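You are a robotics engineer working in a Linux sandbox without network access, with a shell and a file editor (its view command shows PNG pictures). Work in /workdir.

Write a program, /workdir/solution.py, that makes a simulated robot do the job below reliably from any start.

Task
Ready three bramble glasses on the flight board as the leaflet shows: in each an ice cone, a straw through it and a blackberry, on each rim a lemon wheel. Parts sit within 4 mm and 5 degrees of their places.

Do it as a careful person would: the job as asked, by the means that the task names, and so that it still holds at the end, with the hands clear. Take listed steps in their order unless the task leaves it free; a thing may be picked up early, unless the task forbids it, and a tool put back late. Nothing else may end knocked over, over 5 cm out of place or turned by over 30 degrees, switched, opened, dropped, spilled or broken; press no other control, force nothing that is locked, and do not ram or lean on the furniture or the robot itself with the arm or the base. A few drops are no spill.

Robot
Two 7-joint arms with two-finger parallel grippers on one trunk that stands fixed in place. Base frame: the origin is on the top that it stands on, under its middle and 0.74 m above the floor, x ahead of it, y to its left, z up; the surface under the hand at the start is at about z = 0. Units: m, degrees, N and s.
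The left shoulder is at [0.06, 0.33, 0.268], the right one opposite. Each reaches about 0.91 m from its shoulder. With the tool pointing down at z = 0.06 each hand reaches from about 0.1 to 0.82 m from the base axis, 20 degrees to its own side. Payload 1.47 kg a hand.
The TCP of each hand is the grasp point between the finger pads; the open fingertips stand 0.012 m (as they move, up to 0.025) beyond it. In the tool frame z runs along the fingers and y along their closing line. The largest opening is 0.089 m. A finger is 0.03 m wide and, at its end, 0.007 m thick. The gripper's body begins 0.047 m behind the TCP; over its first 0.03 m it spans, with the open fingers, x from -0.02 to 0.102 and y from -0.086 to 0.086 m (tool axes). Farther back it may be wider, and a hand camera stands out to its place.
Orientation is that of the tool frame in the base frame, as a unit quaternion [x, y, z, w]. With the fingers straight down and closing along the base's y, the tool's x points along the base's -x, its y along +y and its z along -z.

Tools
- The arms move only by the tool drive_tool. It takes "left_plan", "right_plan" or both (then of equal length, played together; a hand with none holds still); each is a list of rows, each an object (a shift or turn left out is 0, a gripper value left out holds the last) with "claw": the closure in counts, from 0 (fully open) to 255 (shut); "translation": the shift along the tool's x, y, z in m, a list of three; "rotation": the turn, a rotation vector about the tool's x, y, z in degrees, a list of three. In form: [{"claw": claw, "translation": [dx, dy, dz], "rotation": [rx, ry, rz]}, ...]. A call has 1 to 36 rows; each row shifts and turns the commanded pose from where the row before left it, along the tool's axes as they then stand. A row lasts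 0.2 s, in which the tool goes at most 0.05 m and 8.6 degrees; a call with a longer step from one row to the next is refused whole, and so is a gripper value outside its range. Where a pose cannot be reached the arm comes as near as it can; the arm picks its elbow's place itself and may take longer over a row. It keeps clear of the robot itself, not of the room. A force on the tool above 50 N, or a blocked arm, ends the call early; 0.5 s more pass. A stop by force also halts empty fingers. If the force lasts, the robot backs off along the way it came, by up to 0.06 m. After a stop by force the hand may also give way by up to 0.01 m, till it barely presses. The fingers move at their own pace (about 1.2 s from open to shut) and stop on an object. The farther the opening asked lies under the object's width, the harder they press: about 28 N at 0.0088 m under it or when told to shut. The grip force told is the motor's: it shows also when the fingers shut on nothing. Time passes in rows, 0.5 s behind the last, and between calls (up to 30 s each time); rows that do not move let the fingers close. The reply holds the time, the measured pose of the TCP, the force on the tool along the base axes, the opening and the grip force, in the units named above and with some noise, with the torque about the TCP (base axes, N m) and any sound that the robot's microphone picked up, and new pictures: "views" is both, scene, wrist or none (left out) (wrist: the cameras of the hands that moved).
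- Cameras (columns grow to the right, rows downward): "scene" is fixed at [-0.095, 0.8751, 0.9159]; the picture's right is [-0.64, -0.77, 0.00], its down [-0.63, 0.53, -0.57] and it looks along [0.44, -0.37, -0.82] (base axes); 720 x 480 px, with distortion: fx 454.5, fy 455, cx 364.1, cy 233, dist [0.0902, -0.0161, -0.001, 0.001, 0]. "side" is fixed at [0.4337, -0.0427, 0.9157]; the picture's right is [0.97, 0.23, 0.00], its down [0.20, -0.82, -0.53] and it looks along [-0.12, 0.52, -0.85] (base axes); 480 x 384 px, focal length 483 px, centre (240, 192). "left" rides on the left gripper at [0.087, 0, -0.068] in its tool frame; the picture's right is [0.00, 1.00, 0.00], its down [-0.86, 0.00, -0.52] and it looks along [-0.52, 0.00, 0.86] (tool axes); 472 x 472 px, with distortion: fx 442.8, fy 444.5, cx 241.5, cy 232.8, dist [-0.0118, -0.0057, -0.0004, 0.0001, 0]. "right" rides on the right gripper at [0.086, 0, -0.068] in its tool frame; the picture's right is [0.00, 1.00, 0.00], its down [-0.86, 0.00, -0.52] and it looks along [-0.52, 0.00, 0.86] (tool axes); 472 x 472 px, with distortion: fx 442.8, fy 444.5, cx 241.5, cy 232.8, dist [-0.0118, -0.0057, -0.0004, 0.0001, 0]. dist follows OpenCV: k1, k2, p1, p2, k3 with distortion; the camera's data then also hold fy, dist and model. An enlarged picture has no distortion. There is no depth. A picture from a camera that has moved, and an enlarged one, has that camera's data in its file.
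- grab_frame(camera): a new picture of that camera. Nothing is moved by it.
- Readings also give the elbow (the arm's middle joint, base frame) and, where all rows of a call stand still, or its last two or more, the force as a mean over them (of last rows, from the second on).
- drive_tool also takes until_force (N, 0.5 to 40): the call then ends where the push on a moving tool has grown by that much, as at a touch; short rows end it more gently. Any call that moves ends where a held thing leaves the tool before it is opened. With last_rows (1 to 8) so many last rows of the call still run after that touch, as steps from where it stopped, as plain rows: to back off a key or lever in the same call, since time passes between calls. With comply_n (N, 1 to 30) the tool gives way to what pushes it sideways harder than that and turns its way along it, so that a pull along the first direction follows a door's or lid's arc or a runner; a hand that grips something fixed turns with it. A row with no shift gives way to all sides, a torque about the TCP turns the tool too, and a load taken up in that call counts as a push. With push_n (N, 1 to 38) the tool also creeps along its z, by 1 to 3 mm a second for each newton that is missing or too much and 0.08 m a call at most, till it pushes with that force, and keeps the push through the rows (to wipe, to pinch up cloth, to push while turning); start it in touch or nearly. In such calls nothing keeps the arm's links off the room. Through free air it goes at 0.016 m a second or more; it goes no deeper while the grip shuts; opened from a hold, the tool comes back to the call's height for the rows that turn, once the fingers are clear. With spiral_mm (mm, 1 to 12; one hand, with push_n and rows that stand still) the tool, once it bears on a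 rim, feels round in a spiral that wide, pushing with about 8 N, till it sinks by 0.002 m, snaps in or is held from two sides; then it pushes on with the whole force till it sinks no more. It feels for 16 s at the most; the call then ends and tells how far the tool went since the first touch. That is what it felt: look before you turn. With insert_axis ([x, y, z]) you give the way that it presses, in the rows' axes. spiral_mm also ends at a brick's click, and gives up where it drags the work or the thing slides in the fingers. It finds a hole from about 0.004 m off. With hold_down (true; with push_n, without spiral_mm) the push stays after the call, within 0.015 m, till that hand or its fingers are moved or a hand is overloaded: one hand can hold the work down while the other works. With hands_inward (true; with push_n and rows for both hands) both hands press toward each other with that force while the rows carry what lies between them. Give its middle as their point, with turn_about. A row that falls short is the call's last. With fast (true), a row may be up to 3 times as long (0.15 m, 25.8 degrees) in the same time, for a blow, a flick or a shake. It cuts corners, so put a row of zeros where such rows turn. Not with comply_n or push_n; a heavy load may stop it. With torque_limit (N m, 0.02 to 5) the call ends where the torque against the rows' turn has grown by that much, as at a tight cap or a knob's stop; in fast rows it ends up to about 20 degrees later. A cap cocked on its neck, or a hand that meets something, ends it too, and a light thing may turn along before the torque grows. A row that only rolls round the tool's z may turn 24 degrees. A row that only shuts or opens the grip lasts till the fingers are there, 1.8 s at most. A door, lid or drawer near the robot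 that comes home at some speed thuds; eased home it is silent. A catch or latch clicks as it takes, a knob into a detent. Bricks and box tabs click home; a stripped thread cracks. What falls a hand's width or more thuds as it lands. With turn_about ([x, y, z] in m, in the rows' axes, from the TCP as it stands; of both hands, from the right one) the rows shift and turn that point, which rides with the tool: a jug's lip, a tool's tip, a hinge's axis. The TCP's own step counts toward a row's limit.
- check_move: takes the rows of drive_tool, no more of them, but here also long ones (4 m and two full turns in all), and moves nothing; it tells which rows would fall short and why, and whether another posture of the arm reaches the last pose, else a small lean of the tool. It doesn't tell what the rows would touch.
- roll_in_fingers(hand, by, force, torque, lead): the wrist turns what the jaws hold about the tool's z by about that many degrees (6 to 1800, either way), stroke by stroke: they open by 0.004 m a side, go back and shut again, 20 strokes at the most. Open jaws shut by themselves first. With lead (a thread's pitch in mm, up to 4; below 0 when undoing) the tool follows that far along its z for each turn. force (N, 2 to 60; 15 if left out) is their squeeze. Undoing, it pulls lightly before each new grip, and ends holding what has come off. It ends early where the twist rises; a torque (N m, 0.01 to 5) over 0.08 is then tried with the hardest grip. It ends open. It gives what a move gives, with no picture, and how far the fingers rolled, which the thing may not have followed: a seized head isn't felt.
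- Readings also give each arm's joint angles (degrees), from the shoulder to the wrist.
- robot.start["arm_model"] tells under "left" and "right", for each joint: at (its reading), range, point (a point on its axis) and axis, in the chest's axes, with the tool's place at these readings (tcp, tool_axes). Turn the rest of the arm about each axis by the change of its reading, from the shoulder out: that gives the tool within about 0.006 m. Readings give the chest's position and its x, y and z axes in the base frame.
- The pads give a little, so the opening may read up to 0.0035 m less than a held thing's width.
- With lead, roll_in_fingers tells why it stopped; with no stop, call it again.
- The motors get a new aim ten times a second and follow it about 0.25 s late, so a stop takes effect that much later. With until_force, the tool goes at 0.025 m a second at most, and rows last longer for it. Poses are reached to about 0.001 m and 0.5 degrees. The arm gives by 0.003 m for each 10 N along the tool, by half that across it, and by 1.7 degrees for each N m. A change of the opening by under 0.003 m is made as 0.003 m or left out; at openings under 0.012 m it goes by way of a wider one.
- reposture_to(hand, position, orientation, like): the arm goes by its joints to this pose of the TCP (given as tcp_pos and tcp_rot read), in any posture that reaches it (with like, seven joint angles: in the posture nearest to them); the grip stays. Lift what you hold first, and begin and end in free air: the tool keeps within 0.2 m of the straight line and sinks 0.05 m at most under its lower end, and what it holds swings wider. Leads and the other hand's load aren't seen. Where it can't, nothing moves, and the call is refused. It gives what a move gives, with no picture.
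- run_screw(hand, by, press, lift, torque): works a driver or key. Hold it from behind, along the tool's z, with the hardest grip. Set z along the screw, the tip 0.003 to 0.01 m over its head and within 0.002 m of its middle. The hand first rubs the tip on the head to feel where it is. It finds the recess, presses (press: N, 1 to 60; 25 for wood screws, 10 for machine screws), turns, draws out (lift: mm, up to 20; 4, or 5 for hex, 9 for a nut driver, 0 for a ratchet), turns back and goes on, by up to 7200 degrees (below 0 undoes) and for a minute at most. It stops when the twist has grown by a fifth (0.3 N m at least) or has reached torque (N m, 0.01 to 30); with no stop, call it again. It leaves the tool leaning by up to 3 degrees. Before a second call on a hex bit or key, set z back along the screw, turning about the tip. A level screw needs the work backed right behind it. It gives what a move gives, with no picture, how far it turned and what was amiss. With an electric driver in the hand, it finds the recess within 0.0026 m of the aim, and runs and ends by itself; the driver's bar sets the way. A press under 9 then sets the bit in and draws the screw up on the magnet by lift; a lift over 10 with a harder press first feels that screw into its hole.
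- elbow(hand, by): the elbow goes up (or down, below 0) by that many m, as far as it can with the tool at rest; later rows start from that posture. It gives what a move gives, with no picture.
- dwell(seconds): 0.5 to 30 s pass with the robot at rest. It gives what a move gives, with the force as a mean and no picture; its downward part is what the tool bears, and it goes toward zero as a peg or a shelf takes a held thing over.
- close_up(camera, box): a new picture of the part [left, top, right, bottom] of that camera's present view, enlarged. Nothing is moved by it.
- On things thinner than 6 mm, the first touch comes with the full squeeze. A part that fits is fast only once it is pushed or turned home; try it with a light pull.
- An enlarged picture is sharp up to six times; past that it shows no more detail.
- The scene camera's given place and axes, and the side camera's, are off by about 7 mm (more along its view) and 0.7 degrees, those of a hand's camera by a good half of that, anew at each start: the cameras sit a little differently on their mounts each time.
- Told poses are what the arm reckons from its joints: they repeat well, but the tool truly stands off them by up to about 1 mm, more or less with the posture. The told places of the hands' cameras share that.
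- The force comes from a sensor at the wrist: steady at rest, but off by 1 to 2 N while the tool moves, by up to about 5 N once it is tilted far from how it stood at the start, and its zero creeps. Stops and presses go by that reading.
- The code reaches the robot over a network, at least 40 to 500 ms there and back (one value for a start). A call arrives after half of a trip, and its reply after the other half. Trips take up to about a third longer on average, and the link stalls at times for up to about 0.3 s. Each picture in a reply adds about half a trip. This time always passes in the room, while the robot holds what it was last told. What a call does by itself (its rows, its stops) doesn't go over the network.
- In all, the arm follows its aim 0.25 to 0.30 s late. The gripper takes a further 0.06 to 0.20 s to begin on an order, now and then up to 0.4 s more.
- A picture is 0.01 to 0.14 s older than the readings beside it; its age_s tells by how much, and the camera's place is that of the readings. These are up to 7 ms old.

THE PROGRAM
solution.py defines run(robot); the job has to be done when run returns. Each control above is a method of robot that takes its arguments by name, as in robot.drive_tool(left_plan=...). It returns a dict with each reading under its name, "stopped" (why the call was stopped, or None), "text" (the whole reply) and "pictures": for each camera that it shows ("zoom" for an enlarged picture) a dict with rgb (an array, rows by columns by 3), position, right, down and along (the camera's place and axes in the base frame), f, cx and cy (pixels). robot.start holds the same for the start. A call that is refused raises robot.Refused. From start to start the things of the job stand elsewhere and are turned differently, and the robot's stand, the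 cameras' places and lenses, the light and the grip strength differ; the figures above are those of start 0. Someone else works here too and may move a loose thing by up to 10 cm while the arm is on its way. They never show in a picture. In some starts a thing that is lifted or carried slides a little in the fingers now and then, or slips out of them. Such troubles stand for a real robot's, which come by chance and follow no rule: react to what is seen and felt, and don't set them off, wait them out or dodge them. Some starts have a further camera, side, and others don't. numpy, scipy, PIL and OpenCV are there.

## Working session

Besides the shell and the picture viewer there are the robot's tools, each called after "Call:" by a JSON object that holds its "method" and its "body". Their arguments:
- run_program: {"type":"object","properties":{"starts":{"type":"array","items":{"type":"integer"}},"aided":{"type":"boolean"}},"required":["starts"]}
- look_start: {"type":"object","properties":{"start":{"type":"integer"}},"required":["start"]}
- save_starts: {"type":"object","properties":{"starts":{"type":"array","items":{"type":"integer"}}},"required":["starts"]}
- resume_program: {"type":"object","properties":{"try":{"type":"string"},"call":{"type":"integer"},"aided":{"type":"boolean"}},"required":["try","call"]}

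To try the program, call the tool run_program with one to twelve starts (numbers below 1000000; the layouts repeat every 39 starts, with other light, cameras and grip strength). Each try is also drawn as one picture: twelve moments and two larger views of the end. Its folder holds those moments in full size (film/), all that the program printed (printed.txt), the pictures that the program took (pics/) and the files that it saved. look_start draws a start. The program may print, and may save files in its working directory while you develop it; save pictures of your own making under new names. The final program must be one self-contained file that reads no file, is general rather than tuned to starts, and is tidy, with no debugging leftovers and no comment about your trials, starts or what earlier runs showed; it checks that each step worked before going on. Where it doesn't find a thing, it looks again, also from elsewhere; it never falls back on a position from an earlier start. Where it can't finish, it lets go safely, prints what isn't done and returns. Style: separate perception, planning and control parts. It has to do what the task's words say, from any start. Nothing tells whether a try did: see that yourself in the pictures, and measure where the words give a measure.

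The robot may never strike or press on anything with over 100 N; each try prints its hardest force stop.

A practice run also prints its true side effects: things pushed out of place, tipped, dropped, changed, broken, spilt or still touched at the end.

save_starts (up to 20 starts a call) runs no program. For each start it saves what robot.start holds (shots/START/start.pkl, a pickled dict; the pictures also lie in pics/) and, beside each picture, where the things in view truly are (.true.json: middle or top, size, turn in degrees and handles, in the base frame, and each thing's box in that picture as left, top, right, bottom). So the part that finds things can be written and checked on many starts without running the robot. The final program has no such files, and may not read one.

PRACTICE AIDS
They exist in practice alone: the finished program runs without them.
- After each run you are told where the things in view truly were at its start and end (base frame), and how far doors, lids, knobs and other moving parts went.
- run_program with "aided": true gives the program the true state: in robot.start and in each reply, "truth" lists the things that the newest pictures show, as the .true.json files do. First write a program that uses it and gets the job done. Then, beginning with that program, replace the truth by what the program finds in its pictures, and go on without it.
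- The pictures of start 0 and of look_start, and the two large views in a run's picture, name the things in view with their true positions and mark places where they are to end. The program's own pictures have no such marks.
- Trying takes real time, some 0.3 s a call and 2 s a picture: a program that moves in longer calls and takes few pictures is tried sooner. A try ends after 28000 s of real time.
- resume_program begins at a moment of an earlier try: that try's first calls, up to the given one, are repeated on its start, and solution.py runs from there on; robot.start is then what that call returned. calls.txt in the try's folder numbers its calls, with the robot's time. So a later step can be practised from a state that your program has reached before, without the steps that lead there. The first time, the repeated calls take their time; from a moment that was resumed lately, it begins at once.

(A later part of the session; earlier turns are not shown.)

```bash
cd /workdir && cat parts/30_planning.py parts/35_handling.py
```

```text
# ======================================================================================
# Planning: the arm's kinematics, its clearance, postures and routes
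# ======================================================================================

SHOULDER = {"left": np.array([0.06, 0.33, 0.268]), "right": np.array([0.06, -0.33, 0.268])}
MIRROR = {"left": np.array([1.0, -1.0, 1.0]), "right": np.ones(3)}
JOINT_SIGN = {"left": np.array([-1.0, 1, -1, 1, -1, 1, -1]), "right": np.ones(7)}
JOINT_LOW = np.radians([-175, -116, -175, 30, -175, 6, -175])     # the wrist is never bent through straight
JOINT_HIGH = np.radians([175, 118, 175, 181, 175, 178, 175])
UPPER_ARM = np.array([0.0525, 0.0, 0.293])
FOREARM = np.array([-0.0775, 0.0, 0.3425])
WRIST_TO_TCP = np.array([-0.076, 0.0, 0.247])
CAMERA_IN_TOOL = np.array([0.087, 0.0, -0.068])
CAMERA_SLANT = np.radians(31.1)
FULL_OPENING = 0.0888
COLUMN_RADIUS, COLUMN_TOP = 0.066, 0.31
CARRY_TILT = np.radians(10)

# Balls that cover the right arm's links: link, centre in the link's frame, radius.
ARM_BALLS = np.array([
    [1, 0, .066, .04, .055], [1, 0, .062, .11, .055], [1, 0, 0, .16, .05],
    [2, 0, 0, .22, .052], [2, .0525, .01, .293, .056],
    [3, 0, -.072, 0, .05], [3, -.035, -.072, .045, .048], [3, -.07, -.066, .09, .048],
    [3, -.0775, 0, .1, .047], [3, -.0775, 0, .145, .045], [3, -.0775, 0, .19, .044],
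    [4, 0, -.025, -.12, .037], [4, 0, -.055, -.08, .035], [4, 0, -.06, -.04, .035], [4, 0, -.06, 0, .038],
    [5, 0, 0, 0, .042], [5, -.076, 0, -.02, .044], [5, -.076, 0, .025, .042], [5, -.076, 0, .07, .042]])
ARM_LINKS = ARM_BALLS[:, 0].astype(int)
MAST_BALLS = np.array([[0.05, 0, 0.06, 0.04], [0, 0, 0.04, 0.055], [-0.12, 0, 0.78, 0.12]]
                      + [[-0.2 * z + 0.01, 0, z, 0.04] for z in np.arange(0.1, 0.72, 0.05)])


def fingertip_reach(opening):
    """How far the fingertips stand beyond the TCP at this opening."""
    swing = (opening / 2 - 0.0095) / 0.055
    return 0.025 - 0.055 * (1 - np.sqrt(1 - swing ** 2))


def hand_balls(opening):
    """Balls (x, y, z, radius in the tool frame) that cover the hand at this opening."""
    half, tip, share = opening / 2, fingertip_reach(opening), opening / FULL_OPENING
    joint = np.array([0, half + 0.012, tip - 0.048])
    knuckle = np.array([0, 0.048 + 0.032 * share, -0.039 - 0.031 * share ** 1.3])
    finger = ([[x, half + 0.0035, tip - 0.005, 0.005] for x in (-0.011, 0, 0.011)]
              + [[x, half + 0.006, tip - d, 0.008] for x in (-0.008, 0.008) for d in (0.018, 0.032)]
              + [[*joint, 0.014], [*(joint + knuckle) / 2, 0.011], [*knuckle, 0.011]]
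              + [[x, 0.042, -0.058, 0.012] for x in (-0.009, 0.017)]
              + [[0.004, 0.026, -0.072, 0.026], [0, 0.02, -0.105, 0.034], [0, 0.012, -0.14, 0.038]])
    middle = [[0.004, 0, -0.071, 0.025], [-0.043, 0, -0.092, 0.021], [-0.043, 0, -0.11, 0.021],
              [0.091, 0, -0.083, 0.02], [0.05, 0, -0.115, 0.011], [0.068, 0, -0.104, 0.011]]
    return np.vstack([finger, np.array(finger) * [1, -1, 1, 1], middle])


def link_frames(side, q):
    """Origins (..., 7, 3) and axes (..., 7, 3, 3) of the links; the last is the tool."""
    q = np.asarray(q) * JOINT_SIGN[side]
    axes, r = [], np.eye(3)
    for k in range(7):
        r = r @ (rot_y(q[..., k]) if k % 2 else rot_z(q[..., k] + np.pi * (k == 6)))
        axes.append(r)
    shoulder = np.broadcast_to(SHOULDER[side], q.shape[:-1] + (3,))
    elbow = shoulder + axes[2] @ UPPER_ARM
    wrist = elbow + axes[3] @ FOREARM
    tcp = wrist + axes[5] @ WRIST_TO_TCP
    return np.stack([shoulder] * 3 + [elbow, wrist, wrist, tcp], -2), np.stack(axes, -3)


def postures(side, pos, rot):
    """Joint angles (n, 7) that put the tool at this pose, one set for each few degrees of wrist roll."""
    q7 = np.radians(np.arange(-168.0, 169.0, 4.0))
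    r6 = rot @ rot_z(-q7 - np.pi)
    reach = pos - r6 @ WRIST_TO_TCP - SHOULDER[side]
    a, b = np.linalg.norm(UPPER_ARM), np.linalg.norm(FOREARM)
    found = []
    with np.errstate(invalid="ignore"):
        q4 = (np.arccos(((reach ** 2).sum(1) - a * a - b * b) / (2 * a * b))
              + np.arctan2(UPPER_ARM[0], UPPER_ARM[2]) - np.arctan2(FOREARM[0], FOREARM[2]))
        d4 = rot_y(-q4) @ UPPER_ARM + FOREARM
        d6 = np.einsum("nji,nj->ni", r6, reach)
        spread = np.arccos(d4[:, 2] / np.hypot(d6[:, 0], d6[:, 2]))
        for q6 in -np.arctan2(d6[:, 0], d6[:, 2]) + np.array([spread, -spread]):
            d5 = np.einsum("nij,nj->ni", rot_y(q6), d6)
            q5 = np.arctan2(0, d4[:, 0]) - bearing(d5)
            r3 = r6 @ rot_y(-q6) @ rot_z(-q5) @ rot_y(-q4)
            for s in (1, -1):
                q1 = np.arctan2(s * r3[:, 1, 2], s * r3[:, 0, 2])
                q2 = s * np.arccos(np.clip(r3[:, 2, 2], -1, 1))
                q3 = np.arctan2(s * r3[:, 2, 1], -s * r3[:, 2, 0])
                found.append(np.stack([q1, q2, q3, q4, wrap(q5), wrap(q6), q7], 1))
    q = np.concatenate(found) * JOINT_SIGN[side]
    return q[joint_margin(q) > 0]


def joint_margin(q):
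    return np.minimum(q - JOINT_LOW, JOINT_HIGH - q).min(-1)


def follow(side, q, pos, rot, steps):
    """Postures (steps, n, 7) that the arm's own control takes along straight lines to the poses."""
    origins, axes = link_frames(side, q)
    start, turn = origins[:, 6], rotvec_of(rot @ axes[:, 6].swapaxes(1, 2))
    first, path = axes[:, 6], []
    for share in np.arange(1, steps + 1) / steps:
        for _ in range(2):
            origins, axes = link_frames(side, q)
            joint_axes = np.stack([axes[:, k, :, 2 - k % 2] for k in range(7)], 1) * JOINT_SIGN[side][:, None]
            jacobian = np.concatenate([np.cross(joint_axes, origins[:, 6:] - origins), joint_axes], 2)
            error = np.hstack([start + share * (pos - start) - origins[:, 6],
                               rotvec_of(matrix_of(share * turn) @ first @ axes[:, 6].swapaxes(1, 2))])
            normal = jacobian.swapaxes(1, 2) @ jacobian + 1e-6 * np.eye(6)
            q = q + (jacobian @ np.linalg.solve(normal, error[..., None]))[..., 0]
        path.append(q)


def arm_balls(side, q, hand):
    """Centres (n, k, 3) and radii (k) of the balls of the arm and of `hand` in postures q (n, 7)."""
    origins, axes = link_frames(side, q)
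    links = origins[:, ARM_LINKS] + np.einsum("nkij,kj->nki", axes[:, ARM_LINKS], ARM_BALLS[:, 1:4] * MIRROR[side])
    tool = origins[:, 6:] + hand[:, :3] @ axes[:, 6].swapaxes(1, 2)
    return np.concatenate([links, tool], 1), np.r_[ARM_BALLS[:, 4], hand[:, 3]]


def ball_gaps(centres, radii, others, other_radii):
    """The least gap (n) between two sets of balls."""
    square = ((centres ** 2).sum(-1)[..., None] + (others ** 2).sum(-1)[..., None, :]
              - 2 * centres @ others.swapaxes(-1, -2))
    return (np.sqrt(np.maximum(square, 0)) - radii[:, None] - other_radii).min((-1, -2))


def post_gaps(centres, radii, posts):
    """The least gap (n) between balls and upright cylinders (x, y, radius, top) that stand on the table."""
    out = np.hypot(centres[..., 0, None] - posts[:, 0], centres[..., 1, None] - posts[:, 1]) - posts[:, 2]
    over = centres[..., 2, None] - posts[:, 3]
    gap = np.hypot(np.maximum(out, 0), np.maximum(over, 0)) + np.minimum(np.maximum(out, over), 0)
    return (gap.min(-1) - radii).min(-1)


@dataclass
class Space:
    """What one arm has to keep clear of."""
    side: str
    room: "Room"
    posts: np.ndarray       # the job's things, as upright cylinders
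    other_arm: np.ndarray   # balls

    def room_gap(self, centres, radii):
        gap = self.room.gap(centres, radii)
        return np.minimum(gap, post_gaps(centres, radii, self.posts)) if len(self.posts) else gap

    def hand_gap(self, pos, rot, hand):
        """Clearance (n) of the hand alone at tool poses (n, 3), (n, 3, 3)."""
        centres = pos[:, None] + hand[:, :3] @ rot.swapaxes(1, 2)
        return np.minimum(self.room_gap(centres, hand[:, 3]), self.column_gap(centres, hand[:, 3]) - 0.014)

    def column_gap(self, centres, radii):
        return post_gaps(centres, radii, np.array([[*s[:2], COLUMN_RADIUS, COLUMN_TOP] for s in SHOULDER.values()]))

    def gap(self, q, hand, links_only=False):
        """Clearance (n) of the whole arm in postures (n, 7); `links_only` leaves out hand against room."""
        centres, radii = arm_balls(self.side, q, hand)
        link = np.r_[ARM_LINKS, np.full(len(hand), 6)]
        fixed = np.vstack([MAST_BALLS, self.other_arm])

        def pick(mask):
            return centres[:, mask], radii[mask]

        gaps = [self.room_gap(*pick(link < 6)) - 0.012,
                self.column_gap(*pick((link >= 3) & (link < 6))) + 0.004,
                self.column_gap(*pick(link == 6)) - 0.014,
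                ball_gaps(*pick(link >= 2), fixed[:, :3], fixed[:, 3]) - 0.01,
                ball_gaps(*pick((link == 4) | (link == 5)), *pick(link <= 2)) + 0.002,
                ball_gaps(*pick(link == 6), *pick(link <= 2)) - 0.037,
                ball_gaps(*pick(link == 6), *pick(link == 3)),
                joint_margin(q) * 0.15 - 0.006]
        if not links_only:
            gaps.append(self.room_gap(*pick(link == 6)))
        return np.min(gaps, 0)


@dataclass
class Stand:
    """A way to work at one place: the tool's axes and its places from above down to the work."""
    rot: np.ndarray
    path: list
    cost: float = 0.0
    posture: np.ndarray = None  # at the path's first place
    note: object = None


def tightness(gap):
    """The cost of a clearance."""
    return np.where(gap > 0, 4 * np.exp(-np.maximum(gap, 0) / 0.008), np.inf)


def awkwardness(side, q, now):
    """The cost of postures: far from the present one, or far from elbow up."""
    elbow = link_frames(side, q)[0][:, 3]
    return (0.12 * np.abs(q - now).max(1) + 0.04 * np.abs(q - now).sum(1) + 0.1 * q[:, 2] ** 2
            + 0.05 * q[:, 4] ** 2 + 3 * np.maximum(0.45 - elbow[:, 2], 0) + 0.4 * np.maximum(q[:, 6] ** 2 - 6, 0))


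def best_stands(space, stands, hand, now, count=4):
    """The stands that the arm can take, each with its best posture and cost, the cheapest first."""
    side, seeds, owner = space.side, [], []
    for k, stand in enumerate(stands):
        places = np.concatenate([np.linspace(a, b, 5) for a, b in zip(stand.path, stand.path[1:] or stand.path)])
        stand.cost += float(tightness(space.hand_gap(places, np.array([stand.rot]), hand).min()))
        q = postures(side, stand.path[-1], stand.rot) if np.isfinite(stand.cost) else []
        if len(q):
            seeds.append(q)
            owner += [k] * len(q)
    if not seeds:
        return []
    q, owner = np.concatenate(seeds), np.array(owner)
    base = np.array([s.cost for s in stands])
    order = np.argsort(base[owner] + awkwardness(side, q, now))
    kept, costs = [], []
    for chunk in np.array_split(order, len(order) // 400 + 1):
        gap = space.gap(q[chunk], hand, links_only=True)
        kept += list(chunk[gap > 0])
        costs += list((base[owner[chunk]] + awkwardness(side, q[chunk], now) + tightness(gap))[gap > 0])
        if np.sum(np.array(costs) < base[owner[chunk[-1]]] + awkwardness(side, q[chunk[-1:]], now)[0] + 0.3) > 120:
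            break
    if not kept:
        return []
    kept = np.array(kept)[np.argsort(costs)[:160]]
    q, owner = q[kept], owner[kept]
    gap = space.gap(q, hand, links_only=True)
    rot = np.array([stands[k].rot for k in owner])
    for i in range(len(stands[0].path) - 2, -1, -1):
        place = np.array([stands[k].path[i] for k in owner])
        path = follow(side, q, place, rot, 6)
        for through in path[1::2]:
            gap = np.minimum(gap, space.gap(through, hand, links_only=True))
        jump = np.abs(np.diff(np.concatenate([q[None], path]), axis=0)).max((0, 2))
        q = path[-1]
        gap[(jump > 0.35) | (np.linalg.norm(link_frames(side, q)[0][:, 6] - place, axis=1) > 0.001)] = -1
    cost = base[owner] + awkwardness(side, q, now) + tightness(gap)
    chosen = {}
    for i in np.argsort(cost):
        if np.isfinite(cost[i]) and owner[i] not in chosen and len(chosen) < count:
            stand = stands[owner[i]]
            chosen[owner[i]] = Stand(stand.rot, stand.path, float(cost[i]), q[i], stand.note)
    return list(chosen.values())


def tilts(side, q, upright):
    """How far from the vertical the tool-frame direction `upright` points in postures q (n, 7)."""
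    return np.arccos(np.clip((link_frames(side, q)[1][:, 6] @ upright)[:, 2], -1, 1))


def levelled(side, q, upright):
    """The postures near q (n, 7) that have the TCP at the same place and `upright` vertical."""
    origins, axes = link_frames(side, q)
    turn = np.cross(axes[:, 6] @ upright, UP) / np.sinc(tilts(side, q, upright) / np.pi)[:, None]
    return follow(side, q, origins[:, 6], matrix_of(turn) @ axes[:, 6], 5)[-1]


def plan_route(space, start, goal, hand, upright=None):
    """Postures to pass through from start to goal (the last one), straight in the joints; None if none is found.

    With `upright`, that direction of the tool frame keeps near the vertical all the way."""
    ends = np.array([start, goal])
    end_gaps = space.gap(ends, hand)
    most_tilt = None if upright is None else CARRY_TILT + tilts(space.side, ends, upright).max()

    def way(a, b):
        if upright is None or tilts(space.side, np.linspace(a, b, 12), upright).max() < most_tilt / 2:
            return [b]
        between = np.linspace(a, b, int(np.abs(b - a).max() / 0.7) + 3)[1:-1]
        return list(levelled(space.side, between, upright)) + [b]

    def clear(a, b, margin):
        stops = [a] + way(a, b)
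        q = np.concatenate([np.linspace(c, d, int(np.abs(d - c).max() / 0.04) + 2) for c, d in zip(stops, stops[1:])])
        if upright is not None and tilts(space.side, q, upright).max() > most_tilt:
            return False
        to_ends = np.abs(q[:, None] - ends).max(2)
        need = np.minimum(margin, (end_gaps - 0.003 + 0.02 * to_ends).min(1))
        coarse = slice(None, None, 5)
        return (space.gap(q[coarse], hand) > need[coarse]).all() and (space.gap(q, hand) > need).all()

    def shortened(route, margin):
        out, i = [], 0
        while i < len(route) - 1:
            j = next(j for j in range(len(route) - 1, i, -1) if j == i + 1 or clear(route[i], route[j], margin))
            out += way(route[i], route[j])
            i = j
        return out

    rng = np.random.default_rng(0)
    origins, axes = link_frames(space.side, ends)
    raised = [follow(space.side, ends, origins[:, 6] + rise * UP, axes[:, 6], 6)[-1] for rise in (0.06, 0.14)]
    for margin in (0.025, 0.012):
        for via in [[]] + [[r[0]] for r in raised] + [[r[1]] for r in raised] + [list(r) for r in raised]:
            route = [start] + via + [goal]
            if all(clear(a, b, margin) for a, b in zip(route, route[1:])):
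                return shortened(route, margin)
        trees = [[(start, None)], [(goal, None)]]
        for attempt in range(300):
            spread = 0.25 + attempt / 250
            samples = start + rng.uniform(-0.1, 1.1, (24, 1)) * (goal - start) + rng.normal(0, spread, (24, 7))
            samples = samples[link_frames(space.side, samples)[1][:, 6, 2, 2] < -0.6]
            if upright is not None and len(samples):
                samples = levelled(space.side, samples, upright)
            if len(samples):
                samples = samples[space.gap(samples, hand) > margin + 0.005]
            if not len(samples):
                continue
            joined = []
            for tree in trees:
                near = np.argsort([np.linalg.norm(node - samples[0]) for node, _ in tree])[:2]
                parent = next((i for i in near if clear(tree[i][0], samples[0], margin)), None)
                if parent is not None:
                    tree.append((samples[0], parent))
                    joined.append(tree)
            if len(joined) == 2:
                halves = []
                for tree in trees:
                    half, i = [], len(tree) - 1
                    while i is not None:
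                        half.append(tree[i][0])
                        i = tree[i][1]
                    halves.append(half)
                return shortened(halves[0][::-1] + halves[1][1:], margin)
    return None


def hops(side, start, goal):
    """A straight joint move cut into pieces over which the tool keeps near a straight line."""
    for count in range(1, 9):
        q = np.linspace(start, goal, 8 * count + 1)
        tcp = link_frames(side, q)[0][:, 6]
        pieces = [tcp[8 * k:8 * k + 9] for k in range(count)]
        if all(np.linalg.norm(p - np.linspace(p[0], p[-1], 9), axis=1).max() < 0.09
               and p[:, 2].min() > min(p[0, 2], p[-1, 2]) - 0.025 for p in pieces):
            break
    return list(q[8::8])


@dataclass(frozen=True)
class Grip:
    """How the fingers take a kind of part."""
    height: float       # of the point that the pads cover, in the part's frame
    bite: float         # how far the fingertips reach past that point
    wide: float         # the opening on the way in
    shut: float         # the opening asked for, which sets the squeeze
    holds: tuple        # the openings at which the fingers rest on the part
    loose: float        # the opening that lets go
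    rise: float         # from the pick up to where the hand looks at the part
    descent: float      # from where the hand looks at the place down to it
    leans: tuple        # in degrees, the preferred one first


GRIPS = {
    GLASS: Grip(0.032, 0.012, FULL_OPENING, 0.07, (0.075, 0.084), FULL_OPENING, 0.11, 0.11, (0, -15, 15, -30, 30, -42)),
    CONE: Grip(0.040, 0.013, 0.05, 0.0, (0.022, 0.036), 0.036, 0.11, 0.1, (0, -15, 15, -30, 30)),
    STRAW: Grip(0.065, 0.015, 0.026, 0.0049, (0.0048, 0.0075), 0.016, 0.085, 0.135, (0, -15, 15, -30, 30, -45)),
    WHEEL: Grip(0.0055, 0.0, 0.024, 0.0052, (0.005, 0.009), 0.014, 0.09, 0.06, (0, -15, 15, -30, 30)),
    BERRY: Grip(0.0, 0.004, 0.032, 0.018, (0.0185, 0.025), 0.028, 0.09, 0.06, (0, -15, 15, -30, 30)),
}


def grasp_of(kind, turn, lean):
    """The tool's pose in the part's frame."""
    grip, rot = GRIPS[kind], tool_axes(turn, lean)
    return Pose(grip.height * UP + rot[:, 2] * (grip.bite - fingertip_reach(grip.holds[0])), rot)


def grasp_turns(part):
    """The bearings of the camera, in the part's frame, from which the part can be taken."""
    if part.kind is WHEEL:
        return np.array([0, np.pi])
    if part.kind is BERRY:
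        return np.array([0.5, -0.5]) * np.pi
    return np.radians(np.arange(0.0, 360, 15))


def final_poses(kind, centre, board_yaw):
    """The poses that the leaflet allows for a part in the glass whose axis is at `centre`."""
    direction = board_yaw + kind.bearing
    pos = at_height(centre, kind.final_height) + kind.offset * heading(direction)
    if kind is WHEEL:
        return [standing(pos, direction + turn) for turn in (0, np.pi)]
    if kind is BERRY:
        return [standing(pos, direction + turn) for turn in (np.pi / 2, -np.pi / 2)]
    return [standing(pos, direction + turn) for turn in np.radians(np.arange(0.0, 360, 15))]


def release_pose(kind, final):
    """Where a part is let go: the fingers do not fit between cone and glass, so a berry drops the last bit."""
    return final.shifted((RIM_HEIGHT + 0.0055 - kind.final_height) * UP) if kind is BERRY else final


def pick_stands(part, lean):
    stands = []
    for turn in grasp_turns(part):
        grasp = grasp_of(part.kind, turn, lean)
        tool = part.pose @ grasp
        stands.append(Stand(tool.rot, [tool.pos + GRIPS[part.kind].rise * UP, tool.pos], note=grasp))
    return stands


def place_stands(kind, finals, grasp):
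    stands = []
    for final in finals:
        tool = release_pose(kind, final) @ grasp
        stands.append(Stand(tool.rot, [tool.pos + GRIPS[kind].descent * UP, tool.pos], note=final))
    return stands


def plan_pick(part, finals, pick_space, place_space, now):
    """Stands to take the part from, such that it can be put in its place afterwards; the best first."""
    grip, options = GRIPS[part.kind], []
    for rank, lean in enumerate(np.radians(grip.leans)):
        penalty = 0.5 * abs(lean) + 0.02 * rank
        if options and options[0].cost < penalty + 1.2:
            break
        picks = best_stands(pick_space, pick_stands(part, lean), hand_balls(grip.wide), now)
        if not picks:
            continue
        places = best_stands(place_space, place_stands(part.kind, finals, picks[0].note), hand_balls(grip.loose),
                             picks[0].posture, count=1)
        options += [replace(pick, cost=pick.cost + place.cost + penalty) for pick in picks for place in places]
        options.sort(key=lambda stand: stand.cost)
    return options


def look_stands(point, distances, slants=(0.0, 0.25)):
    """Stands from which the camera looks at the point, slanted from the vertical by about `slants`."""
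    stands = []
    for rank, distance in enumerate(distances):
        for slant in slants:
            for turn in np.radians(np.arange(0.0, 360, 30)):
                rot = tool_axes(turn, slant - CAMERA_SLANT)
                along = rot @ [-np.sin(CAMERA_SLANT), 0, np.cos(CAMERA_SLANT)]
                place = point - distance * along - rot @ CAMERA_IN_TOOL
                stands.append(Stand(rot, [place], cost=0.5 * rank + 2 * abs(slant - slants[0])))
    return stands
```

```bash
cd /workdir && cat parts/40_control.py dev/job_aided.py dev/data.py dev/tcal.py dev/tsearch.py dev/build.py
```

```text
# ======================================================================================
# Control: one arm with its gripper and camera
# ======================================================================================

class Setback(Exception):
    """A step did not go as planned."""


class Rig:
    """The robot and its newest readings."""

    def __init__(self, robot):
        self.robot, self.reply = robot, robot.start

    def call(self, control, **arguments):
        try:
            reply = getattr(self.robot, control)(**arguments)
        except self.robot.Refused as refusal:
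            raise Setback(f"{control} was refused: {refusal}") from None
        self.reply = {**self.reply, **reply}
        return reply


class Hand:
    MAX_ROWS, ROW_TIME = 36, 0.2

    def __init__(self, rig, side):
        self.rig, self.side = rig, side
        self.camera = Camera()

    def reading(self, name):
        return np.array(self.rig.reply[f"{self.side}_{name}"], float)

    @property
    def pos(self):
        return self.reading("tcp_pos")

    @property
    def rot(self):
        return Rotation.from_quat(self.reading("tcp_rot")).as_matrix()

    @property
    def pose(self):
        return Pose(self.pos, self.rot)

    @property
    def posture(self):
        return np.radians(self.reading("joint angles"))

    @property
    def opening(self):
        return float(self.reading("opening"))

    @property
    def force(self):
        return self.reading("wrist_force")

    def drive(self, rows, **options):
        """Plays the rows; returns why they were stopped, or None."""
        for first in range(0, len(rows), self.MAX_ROWS):
            plan = {f"{self.side}_plan": rows[first:first + self.MAX_ROWS]}
            stopped = self.rig.call("drive_tool", **plan, **options)["stopped"]
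            if stopped:
                return stopped
        return None

    def rows_through(self, poses, speed):
        """Rows along straight lines through the poses, easing in and out of each."""
        rows, pos, rot = [], self.pos, self.rot
        for goal, goal_rot in poses:
            shift, turn = goal - pos, rotvec_of(rot.T @ goal_rot)
            count = int(np.ceil(max(np.linalg.norm(shift) / (speed * self.ROW_TIME), np.linalg.norm(turn) / 0.13, 1)))
            shares = np.r_[0.5, np.ones(count - 1), 0.5] if count > 1 else np.ones(1)
            for share in shares / shares.sum():
                rows.append({"translation": (share * shift @ rot).tolist(),
                             "rotation": np.degrees(share * turn).tolist()})
                rot = rot @ matrix_of(share * turn)
            pos = goal
        return rows

    def move_through(self, poses, speed=0.15):
        stopped = self.drive(self.rows_through(poses, speed))
        if stopped:
            raise Setback(f"the {self.side} hand was stopped: {stopped}")

    def move(self, pos, rot=None, speed=0.15):
        self.move_through([(pos, self.rot if rot is None else rot)], speed)

    def settle_at(self, pos, rot, speed=0.1):
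        """Moves, and trims what is left of the error."""
        for _ in range(3):
            self.move(pos, rot, speed)
            if np.linalg.norm(self.pos - pos) < 0.0003 and np.linalg.norm(rotvec_of(self.rot.T @ rot)) < 0.002:
                return
        if np.linalg.norm(self.pos - pos) > 0.002:
            raise Setback(f"the {self.side} hand does not reach its aim")

    def feel_toward(self, pos, force, speed=0.02):
        """Moves till the push on the tool has grown by `force`; tells whether it has."""
        return bool(self.drive(self.rows_through([(pos, self.rot)], speed), until_force=force))

    def set_opening(self, opening):
        claw = int(round(255 * (1 - np.clip(opening / FULL_OPENING, 0, 1))))
        self.drive([{"claw": claw}])

    def reposture(self, posture):
        origins, axes = link_frames(self.side, posture)
        reply = self.rig.call("reposture_to", hand=self.side, position=origins[6].tolist(),
                              orientation=Rotation.from_matrix(axes[6]).as_quat().tolist(),
                              like=np.degrees(posture).tolist())
        if reply["stopped"]:
            raise Setback(f"the {self.side} arm was stopped: {reply['stopped']}")

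    def can_reach(self, poses):
        rows = self.rows_through(poses, 0.2)[:self.MAX_ROWS]
        return "fall short" not in self.rig.call("check_move", **{f"{self.side}_plan": rows})["text"]

    def view(self):
        picture = self.rig.call("grab_frame", camera=self.side)["pictures"][self.side]
        return View(self.camera, picture, self.pose, self.opening)


import pickle
np.set_printoptions(precision=4,suppress=True,linewidth=170)
LOG=open('log.txt','w'); REC=[]
NAMES={'serving glass':GLASS,'ice cone':CONE,'purple straw':STRAW,'lemon wheel':WHEEL,'garnish blackberry':BERRY}
PARKED = {"right": np.radians([-75, -20, 0, 110, 0, 90, 0.0]), "left": np.radians([0, -45, 0, 120, 0, 110, 0.0])}
def say(*a): print(*a,file=LOG,flush=True)
class Job:
    def __init__(self, robot):
        self.rig=Rig(robot); self.hands={s:Hand(self.rig,s) for s in SHOULDER}
        self.room=Room(); self.loose=[]; self.placed=[]; self.board=None
        self.n=0; call=self.rig.call
        def counted(control,**a):
            r=call(control,**a); self.n+=1
            if 'heard' in r['text'] or (r['stopped'] and 'asked' not in r['stopped']): say('   !!',self.n,r.get('clock'),control,r['stopped'],[l for l in r['text'].split('\n') if 'heard' in l],self.hands['left'].pos)
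            return r
        self.rig.call=counted
    def see(self,hand,tag):
        v=hand.view(); v.truth=self.rig.reply.get('truth',[])
        REC.append(dict(n=self.n,tag=tag,truth=v.truth,tool=(v.tool.pos,v.tool.rot),opening=v.opening,cam={k:x for k,x in self.rig.reply['pictures'][hand.side].items() if k!='rgb'},q=hand.posture))
        pickle.dump(REC,open('rec.pkl','wb')); return v
    def true_part(self,v,kind,near,reach=0.13):
        c=[t for t in v.truth if NAMES.get(t['name']) is kind and np.linalg.norm(np.array(t['centre'])-near)<reach]
        return min(c,key=lambda t:np.linalg.norm(np.array(t['centre'])-near)) if c else None
    def space(self,hand,skip=()):
        other=self.hands['right' if hand.side=='left' else 'left']
        c,r=arm_balls(other.side,other.posture[None],hand_balls(other.opening))
        posts=[p.posts() for p in self.loose+self.placed if p not in skip]
        return Space(hand.side,self.room,np.vstack(posts) if posts else np.zeros((0,4)),np.c_[c[0],r])
    def travel(self,hand,stands,balls,skip=(),upright=None):
        for stand in stands:
            route=plan_route(self.space(hand,skip),hand.posture,stand.posture,balls,upright)
            if route is None: say('   no route'); continue
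            for goal in route:
                for q in hops(hand.side,hand.posture,goal): self.hop(hand,q)
            d=np.degrees(np.abs(hand.posture-stand.posture).max())
            if d>25: say('   posture off',d.round(1),np.degrees(stand.posture).round(),np.degrees(hand.posture).round())
            if len(stand.path)>1 and not hand.can_reach([(p,stand.rot) for p in stand.path]): say('   cannot reach',self.rig.reply['text'][:300]); continue
            return stand
        raise Setback('no way there')
    def hop(self,hand,q,depth=0):
        q0=hand.posture
        try: hand.reposture(q)
        except Setback as e:
            if 'refused' not in str(e) or depth>2: raise
            o,a=link_frames(hand.side,np.linspace(q0,q,21)); tilt=np.degrees(np.arccos(-a[:,6,2,2]))
            say('   REFUSED',depth,'call',self.n,np.degrees(q0).round(),np.degrees(q).round(),o[0,6],o[-1,6],'tilt',tilt[[0,10,20]].round(),'minz %.3f'%o[:,6,2].min(),'dev %.3f'%np.linalg.norm(o[:,6]-np.linspace(o[0,6],o[-1,6],21),axis=1).max(),'open',hand.opening)
            self.hop(hand,(q0+q)/2,depth+1); self.hop(hand,q,depth+1)
    def look(self,hand,point,distances,slants=(0,.25,.5),tag='look'):
        balls=hand_balls(hand.opening)
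        self.travel(hand,best_stands(self.space(hand),look_stands(np.array(point,float),distances,slants),balls,hand.posture),balls)
        return self.see(hand,tag)
    def absorb(self,v):
        for t in v.truth:
            if t['name']=='flight board': self.board=standing(at_height(t['centre'],0),np.radians(t['yaw']))
            k=NAMES.get(t['name'])
            if k and not any(p.kind is k and level_distance(p.pos,t['centre'])<.01 for p in self.loose+self.placed): self.loose.append(Part(k,standing(t['centre'],np.radians(t['yaw']))))
    def survey(self):
        L,R=self.hands['left'],self.hands['right']
        c,r=arm_balls('left',L.posture[None],hand_balls(.0888)); self.room.wall_y=max(.48,(c[0][:,1]+r).max()+.015)
        self.travel(R,[Stand(None,[None],posture=PARKED['right'])],hand_balls(.0888))
        self.absorb(self.look(L,(.3,.6,0),(.55,.6),(.55,.7),'wall'))
        v=self.rig.call('grab_frame',camera='scene'); cy=[t['centre'][1] for t in v['truth']+self.rig.robot.start['truth'] if t['name']=='ice cone']
        wall=np.mean(cy)+.715; self.room.wall_y=wall
        for i in range(4):
            for x in ((.18,.42),(.42,.18))[i%2]:
                try: self.absorb(self.look(L,(x,wall-.16-.24*i,0),(.48,.54),tag='survey'))
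                except Setback as e: say('survey',x,i,e)
        r=self.room; cy=wall-.715; fx=max(p.pos[0] for p in self.loose if p.kind in (WHEEL,BERRY))+.05
        r.back_x=fx+.19; r.free_x[:]=r.back_x; r.free_x[(r.YS>cy+.04)&(r.YS<cy+.48)]=fx; r.free_x[r.YS<cy-.2]=fx
        r.clutter_y=min(p.pos[1] for p in self.loose)-.06
        say('found',[sum(p.kind is k for p in self.loose) for k in KINDS])
        self.look(L,((fx+.08),cy+.36,.1),(.33,),(.6,.8),'leaflet')
    def seats(self): return sorted([self.board.apply([i*SEAT_PITCH,0,0]) for i in (-1,0,1)],key=lambda p:level_distance(p,SHOULDER['left']))
    def calibrate(self):
        L=self.hands['left']; balls=hand_balls(.0888); p=self.board.pos*.5+self.seats()[2]*.5; out=bearing(p-SHOULDER['left'])
        for a,z,lean in ((-110,.22,0),(0,.22,0),(110,.22,0),(45,.14,-20),(-45,.3,-20)):
            R=tool_axes(out+np.radians(a),np.radians(lean))
            st=[Stand(tool_axes(out+np.radians(a+d),np.radians(lean)),[p+UP*(z+dz)],cost=abs(d)/30+dz*10) for d in (0,-20,20,-40,40) for dz in (0,.05)]
            try: self.travel(L,best_stands(self.space(L),st,balls,L.posture),balls); self.see(L,'calib')
            except Setback as e: say('calib',a,e)
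    def rel(self,hand,tag,kind,held):
        v=self.see(hand,tag); exp=hand.pose@held; t=self.true_part(v,kind,exp.pos,.04)
        if t is None: say('  ',tag,'not seen'); return held
        d=(np.array(t['centre'])-exp.pos)@hand.rot
        dy=np.degrees(wrap(np.radians(t['yaw'])-exp.yaw,np.pi)) if kind in (WHEEL,BERRY) else 0
        if np.linalg.norm(d)>.0017 or t['tilt']>1 or abs(dy)>2: say('  ',tag,'SHIFT',(d*1000).round(1),'tilt',t['tilt'],'dyaw',round(dy,1),'open',hand.opening,hand.reading('finger_force'),'call',self.n)
        return Pose(held.pos+d,held.rot) if np.linalg.norm(d)>.001 else held
    def close(self,h,kind):
        if kind not in (STRAW,WHEEL): return h.set_opening(GRIPS[kind].shut)
        out=[]; asks=[5.2]*6+[4.5]*6 if kind is STRAW else [6.3]*8
        for k,a in enumerate(asks+asks[:1]*0):
            if k: h.set_opening(.013+.0037*k%.011)
            h.set_opening(a/1000); out.append('%.1f/%.1f'%(h.opening*1000,h.reading('finger_force')))
            if h.reading('finger_force')>10: break
        if kind is WHEEL:
            for k in range(8):
                if h.reading('finger_force')>1.2: break
                h.set_opening(.013+.0037*k%.011); h.set_opening(.0063); out.append('%.1f/%.1f'%(h.opening*1000,h.reading('finger_force')))
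        say('  close',kind.name,*out)
    def direction(self):
        h=self.hands['left']; costs=[]
        for yaw in (self.board.yaw,self.board.yaw+np.pi):
            c=0
            for kind in (WHEEL,BERRY):
                for seat in self.seats():
                    part=min((p for p in self.loose if p.kind is kind),key=lambda p:level_distance(p.pos,seat))
                    own=[p for p in self.placed if p.kind is GLASS and level_distance(p.pos,seat)<.01]
                    o=plan_pick(part,final_poses(kind,seat,yaw),self.space(h,[part]),self.space(h,[part]+own),h.posture)
                    c+=o[0].cost if o else 30
            costs.append((c,yaw))
        say('direction',costs); return min(costs)[1]
    def install(self,kind,seat,yaw):
        h=self.hands['left']; g=GRIPS[kind]
        part=min((p for p in self.loose if p.kind is kind),key=lambda p:level_distance(p.pos,seat))
        gl=[p for p in self.placed if p.kind is GLASS and level_distance(p.pos,seat)<.01]
        cn=[p for p in self.placed if p.kind is CONE and level_distance(p.pos,seat)<.01]
        centre=cn[0].pos if kind is STRAW and cn else gl[0].pos if gl else seat
        finals=final_poses(kind,centre,yaw); own=gl+(cn if kind is STRAW else [])
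        for attempt in range(5):
            h.set_opening(g.wide)
            stand=self.travel(h,plan_pick(part,finals,self.space(h,[part]),self.space(h,[part]+own),h.posture),hand_balls(g.wide))
            grasp=stand.note; moved=False
            for stage,rise in (('hover',g.rise),('near',{GLASS:.04,CONE:.035,STRAW:.04,WHEEL:.028,BERRY:.028}[kind])):
                tool=part.pose@grasp; h.settle_at(tool.pos+rise*UP,tool.rot)
                t=self.true_part(self.see(h,kind.name+' '+stage),kind,part.pos)
                others=[p for p in self.loose if p is not part and p.kind is kind]
                if t is None or any(level_distance(p.pos,t['centre'])<.005 for p in others):
                    v=self.look(h,part.pos,(.4,),tag='refind'); c=[t for t in v.truth if NAMES.get(t['name']) is kind and not any(level_distance(p.pos,t['centre'])<.005 for p in others+self.placed if p.kind is kind)]
                    t=min(c,key=lambda t:level_distance(t['centre'],part.pos))
                d=level_distance(part.pos,t['centre']); old=part.pos
                part.pose=standing(t['centre'],np.radians(t['yaw']) if kind in (WHEEL,BERRY) else part.pose.yaw)
                if t['tilt']>8: say('  FALLEN',kind.name,t,'call',self.n); self.look(h,part.pos,(.25,),tag='fallen'); self.loose.remove(part); return
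                if d>.003: say('  MOVED',kind.name,stage,old,'->',part.pos,'tilt',t['tilt'],'call',self.n)
                if d>.01: moved=True; h.move(h.pos+UP*.04); break
            if moved: continue
            tool=part.pose@grasp; h.settle_at(tool.pos+rise*UP,tool.rot)
            if h.feel_toward(tool.pos,3): say('  touched on the way down',h.pos-tool.pos,h.force)
            self.close(h,kind); self.see(h,kind.name+' gripped'); o,f=h.opening,h.reading('finger_force')
            held=h.pose.inverse()@part.pose; z0=h.pos[2]
            try:
                h.move(h.pos+g.rise*UP,speed=.1); held=self.rel(h,kind.name+' lifted',kind,held)
                load=np.vstack([hand_balls(h.opening),Part(kind,held).balls()])
                st=self.travel(h,best_stands(self.space(h,[part]+own),place_stands(kind,finals,grasp),hand_balls(g.loose),h.posture),load,[part],h.rot.T@UP)
                final=release_pose(kind,st.note)
                held=self.rel(h,kind.name+' arrived',kind,held)
                tool=final@held.inverse(); h.settle_at(tool.pos+UP*{GLASS:.015,CONE:.012,STRAW:.108,WHEEL:.028,BERRY:.012}[kind],tool.rot)
                held=self.rel(h,kind.name+' poised',kind,held)
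                tool=final@held.inverse(); h.settle_at(at_height(tool.pos,h.pos[2]),tool.rot)
                touched=h.feel_toward(tool.pos-UP*(0 if kind is BERRY else .004),3,.015)
            except Setback as e:
                say('  LOST',kind.name,e,'rise',round(h.pos[2]-z0,3),'call',self.n); self.rig.call('dwell',seconds=1); h.set_opening(g.wide); h.move(h.pos+UP*.03)
                v=self.look(h,part.pos,(.35,),tag='after drop'); say('   ',[(t['centre'],t['yaw'],t['tilt']) for t in v.truth if NAMES.get(t['name']) is kind],'was',part.pos); continue
            dz=(h.pos-tool.pos)[2]; F=h.force
            h.set_opening(g.loose); self.see(h,kind.name+' released'); h.move(h.pos+UP*(.06 if kind is STRAW else g.descent),speed=.1)
            t=self.true_part(self.see(h,kind.name+' placed'),kind,st.note.pos)
            say(kind.name,'lean',round(np.degrees(np.arcsin(-grasp.rot[2,0]))),'grip',o,f,'touch',touched,round(dz*1000,1),F,'err',t and ((np.array(t['centre'])-st.note.pos)*1000).round(1),t and t['tilt'],t and kind in(WHEEL,BERRY) and round(np.degrees(wrap(np.radians(t['yaw'])-st.note.yaw,np.pi))),'call',self.n)
            self.loose.remove(part); self.placed.append(Part(kind,standing(t['centre'],st.note.yaw) if t else st.note)); return
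def run(robot):
    j=Job(robot); j.survey(); j.calibrate(); h=j.hands['left']
    yaw=j.board.yaw
    if np.cos(yaw+WHEEL.bearing-bearing(j.board.pos-SHOULDER['left']))<0: yaw+=np.pi
    for kind in KINDS:
        if kind is WHEEL: yaw=j.direction()
        for seat in j.seats():
            try: j.install(kind,seat,yaw)
            except (Setback,ValueError) as e: say('FAILED',kind.name,repr(e),'call',j.n); h.set_opening(GRIPS[kind].wide); h.move(h.pos+UP*.05)
    h.set_opening(.0888)
    for seat in j.seats(): j.look(h,seat+UP*.1,(.24,.3),tag='final')
    j.look(h,j.board.pos+UP*.1,(.42,),tag='final all')
import sys,glob,pickle; sys.path.insert(0,'/workdir/dev')
import numpy as np, cv2
from PIL import Image
def load(run):
    R=pickle.load(open(f'/workdir/runs/{run}/rec.pkl','rb'))
    fs=[f for f in sorted(glob.glob(f'/workdir/runs/{run}/pics/*_left.png'),key=lambda f:int(f.split('/')[-1].split('_')[0])) if not f.endswith('/000_left.png')]
    for r,f in zip(R,fs): r['file']=f
    return [r for r in R if 'file' in r]
def rgb(r): return np.array(Image.open(r['file']).convert('RGB'))
def montage(ims,cols,size,name):
    rows=(len(ims)+cols-1)//cols; M=Image.new('RGB',(size[0]*cols,size[1]*rows))
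    for i,im in enumerate(ims): M.paste(Image.fromarray(im).resize(size,Image.LANCZOS),(i%cols*size[0],i//cols*size[1]))
    M.save('/workdir/pics/'+name)
from sol import *
np.set_printoptions(precision=2,suppress=True,linewidth=170)
NAMES={'serving glass':GLASS,'ice cone':CONE,'purple straw':STRAW,'lemon wheel':WHEEL,'garnish blackberry':BERRY}
RUNS=['014_start1','016_start35','016_start2','016_start4','016_start7','025_start6','025_start12','025_start22','025_start42']
def view(r,cam):
    v=View(cam,{**r['cam'],'rgb':rgb(r)},Pose(*r['tool']),r['opening']); v.rec=r; return v
def truths(views,kind):
    out=[]
    for v in views:
        for t in v.rec['truth']:
            if (NAMES.get(t['name']) is kind or t['name']==kind) and not any(level_distance(t['centre'],o['centre'])<.005 for o in out): out.append(t)
    return out
def crop(v,p,half,size=120):
    c=v.project(np.array(p)); h=half/v.pixel_size(np.array(p)); k=size/(2*h)
    return cv2.warpAffine(v.rgb*np.where(v.seen>0,1,.5)[...,None].astype(np.float32),np.array([[k,0,size/2-k*c[0]],[0,k,size/2-k*c[1]]]),(size,size),flags=cv2.INTER_CUBIC).clip(0,255).astype(np.uint8)
def overlay(fit,v,half,size=240):
    im=crop(v,fit.pose.pos if not fit.matches else fit.pose.apply(np.concatenate([t.points for t,_,_ in fit.matches]).mean(0)),half,size)
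    p=fit.pose.pos if not fit.matches else fit.pose.apply(np.concatenate([t.points for t,_,_ in fit.matches]).mean(0))
    c=v.project(p); k=size/(2*half/v.pixel_size(p))
    for t,px,w in fit.matches:
        if t.view is v:
            for a in (v.project(fit.pose.apply(t.points))-c)*k+size/2:
                if 0<=a[0]<size-1 and 0<=a[1]<size-1: im[int(round(a[1])),int(round(a[0]))]=(0,255,0); im[int(round(a[1])),min(int(round(a[0]))+1,size-1)]=(0,255,0)
    return im
import sys,time; sys.path.insert(0,'dev')
from data import *
def seen_by(v,kind): return [t for t in v.rec['truth'] if NAMES.get(t['name']) is kind]
def cal(run,tags,board=True,glass=True):
    cam=Camera(); R=load(run); S=[view(r,cam) for r in R if r['tag'] in('survey','wall')]; learn_wood(cam,S)
    V=[view(r,cam) for r in R if r['tag'] in tags]; first=min(r['n'] for r in R if r['tag']=='glass gripped')
    things=[(board_traces,standing(t['centre'],np.radians(t['yaw'])),.02,lambda v:v.rec['n']<first) for t in truths(S,'flight board')]*board
    things+=[(glass_traces,standing(t['centre']),0,lambda v,t=t:any(level_distance(t['centre'],o['centre'])<.002 for o in seen_by(v,GLASS))) for t in truths(S,GLASS)]*glass
    for sp in (.005,.002):
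        fits=[]
        for tr,pose,turn,ok in things:
            fs=[fit_outline(tr,[v],pose,on_table(sp,turn)) for v in V if ok(v) and v.shows(pose.pos+UP*(0 if turn else .048))]
            fs=[f for f in fs if f.quality>.3 and f.shown>.5]
            if fs: fits.append(Fit(pose,0,0,[m for f in fs for m in f.matches])); fits[-1].fs=fs
        calibrate(cam,fits)
    return cam,fits
if __name__=='__main__':
  M={}
  for run in RUNS:
    t0=time.time()
    a,fits=cal(run,('survey','calib','glass hover','glass near')); b,_=cal(run,('survey','calib')); c,_=cal(run,('survey','glass hover','glass near'),board=False)
    f=lambda m:np.r_[m[:3]*1000,np.degrees(m[3:])]
    print(run[4:],f(a.mount),'d',f(b.mount-a.mount),f(c.mount-a.mount),'%.0fs'%(time.time()-t0))
    print('    ',' | '.join('n%d q%.2f %s sd %.1f'%(len(F.fs),np.mean([x.quality for x in F.fs]),(np.mean([x.pose.pos-F.pose.pos for x in F.fs],0)[:2]*1000).round(1),np.std([x.pose.pos[:2] for x in F.fs],0).max()*1000) for F in fits),flush=True)
    M[run]=(a.mount,a.wood)
  pickle.dump(M,open('dev/mounts.pkl','wb'))
import sys,time; sys.path.insert(0,'dev')
from data import *
def test(run):
    cam=Camera(); V=[view(r,cam) for r in load(run) if r['tag'] in('survey','wall')]; learn_wood(cam,V); t0=time.time()
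    grid=Grid((-.05,-.55),(.68,1.08)); out='%-11s'%run[4:]
    for kind in KINDS:
        T=[np.array(t['centre']) for t in truths(V,kind)]
        f=search(kind,V,grid,kind.stock_height,.005)
        d=lambda p:min(level_distance(p,t) for t in T)
        out+=' | '+' '.join('%2d%s'%(s*100,'(%d)'%(d(p)*1000) if d(p)<.015 else 'X') for s,p in f[:4])
    s,b=search_board(V,Grid((-.05,-.55),(.68,1.08),.004)); t=truths(V,'flight board')[0]
    print(out,'| %.2f %d %d'%(s,level_distance(b.pos,t['centre'])*1000,wrap(np.degrees(b.yaw)-t['yaw'],180)),'%.0fs'%(time.time()-t0),flush=True)
for run in sys.argv[1:] or RUNS: test(run)
import glob,sys
src=''.join(open(f).read() for f in sorted(glob.glob('/workdir/parts/*.py')))
open('/workdir/dev/sol.py','w').write(src)
extra=''.join('\n'+open(f).read() for f in sys.argv[1:])
open('/workdir/solution.py','w').write(src.rstrip('\n')+'\n'+extra)
```

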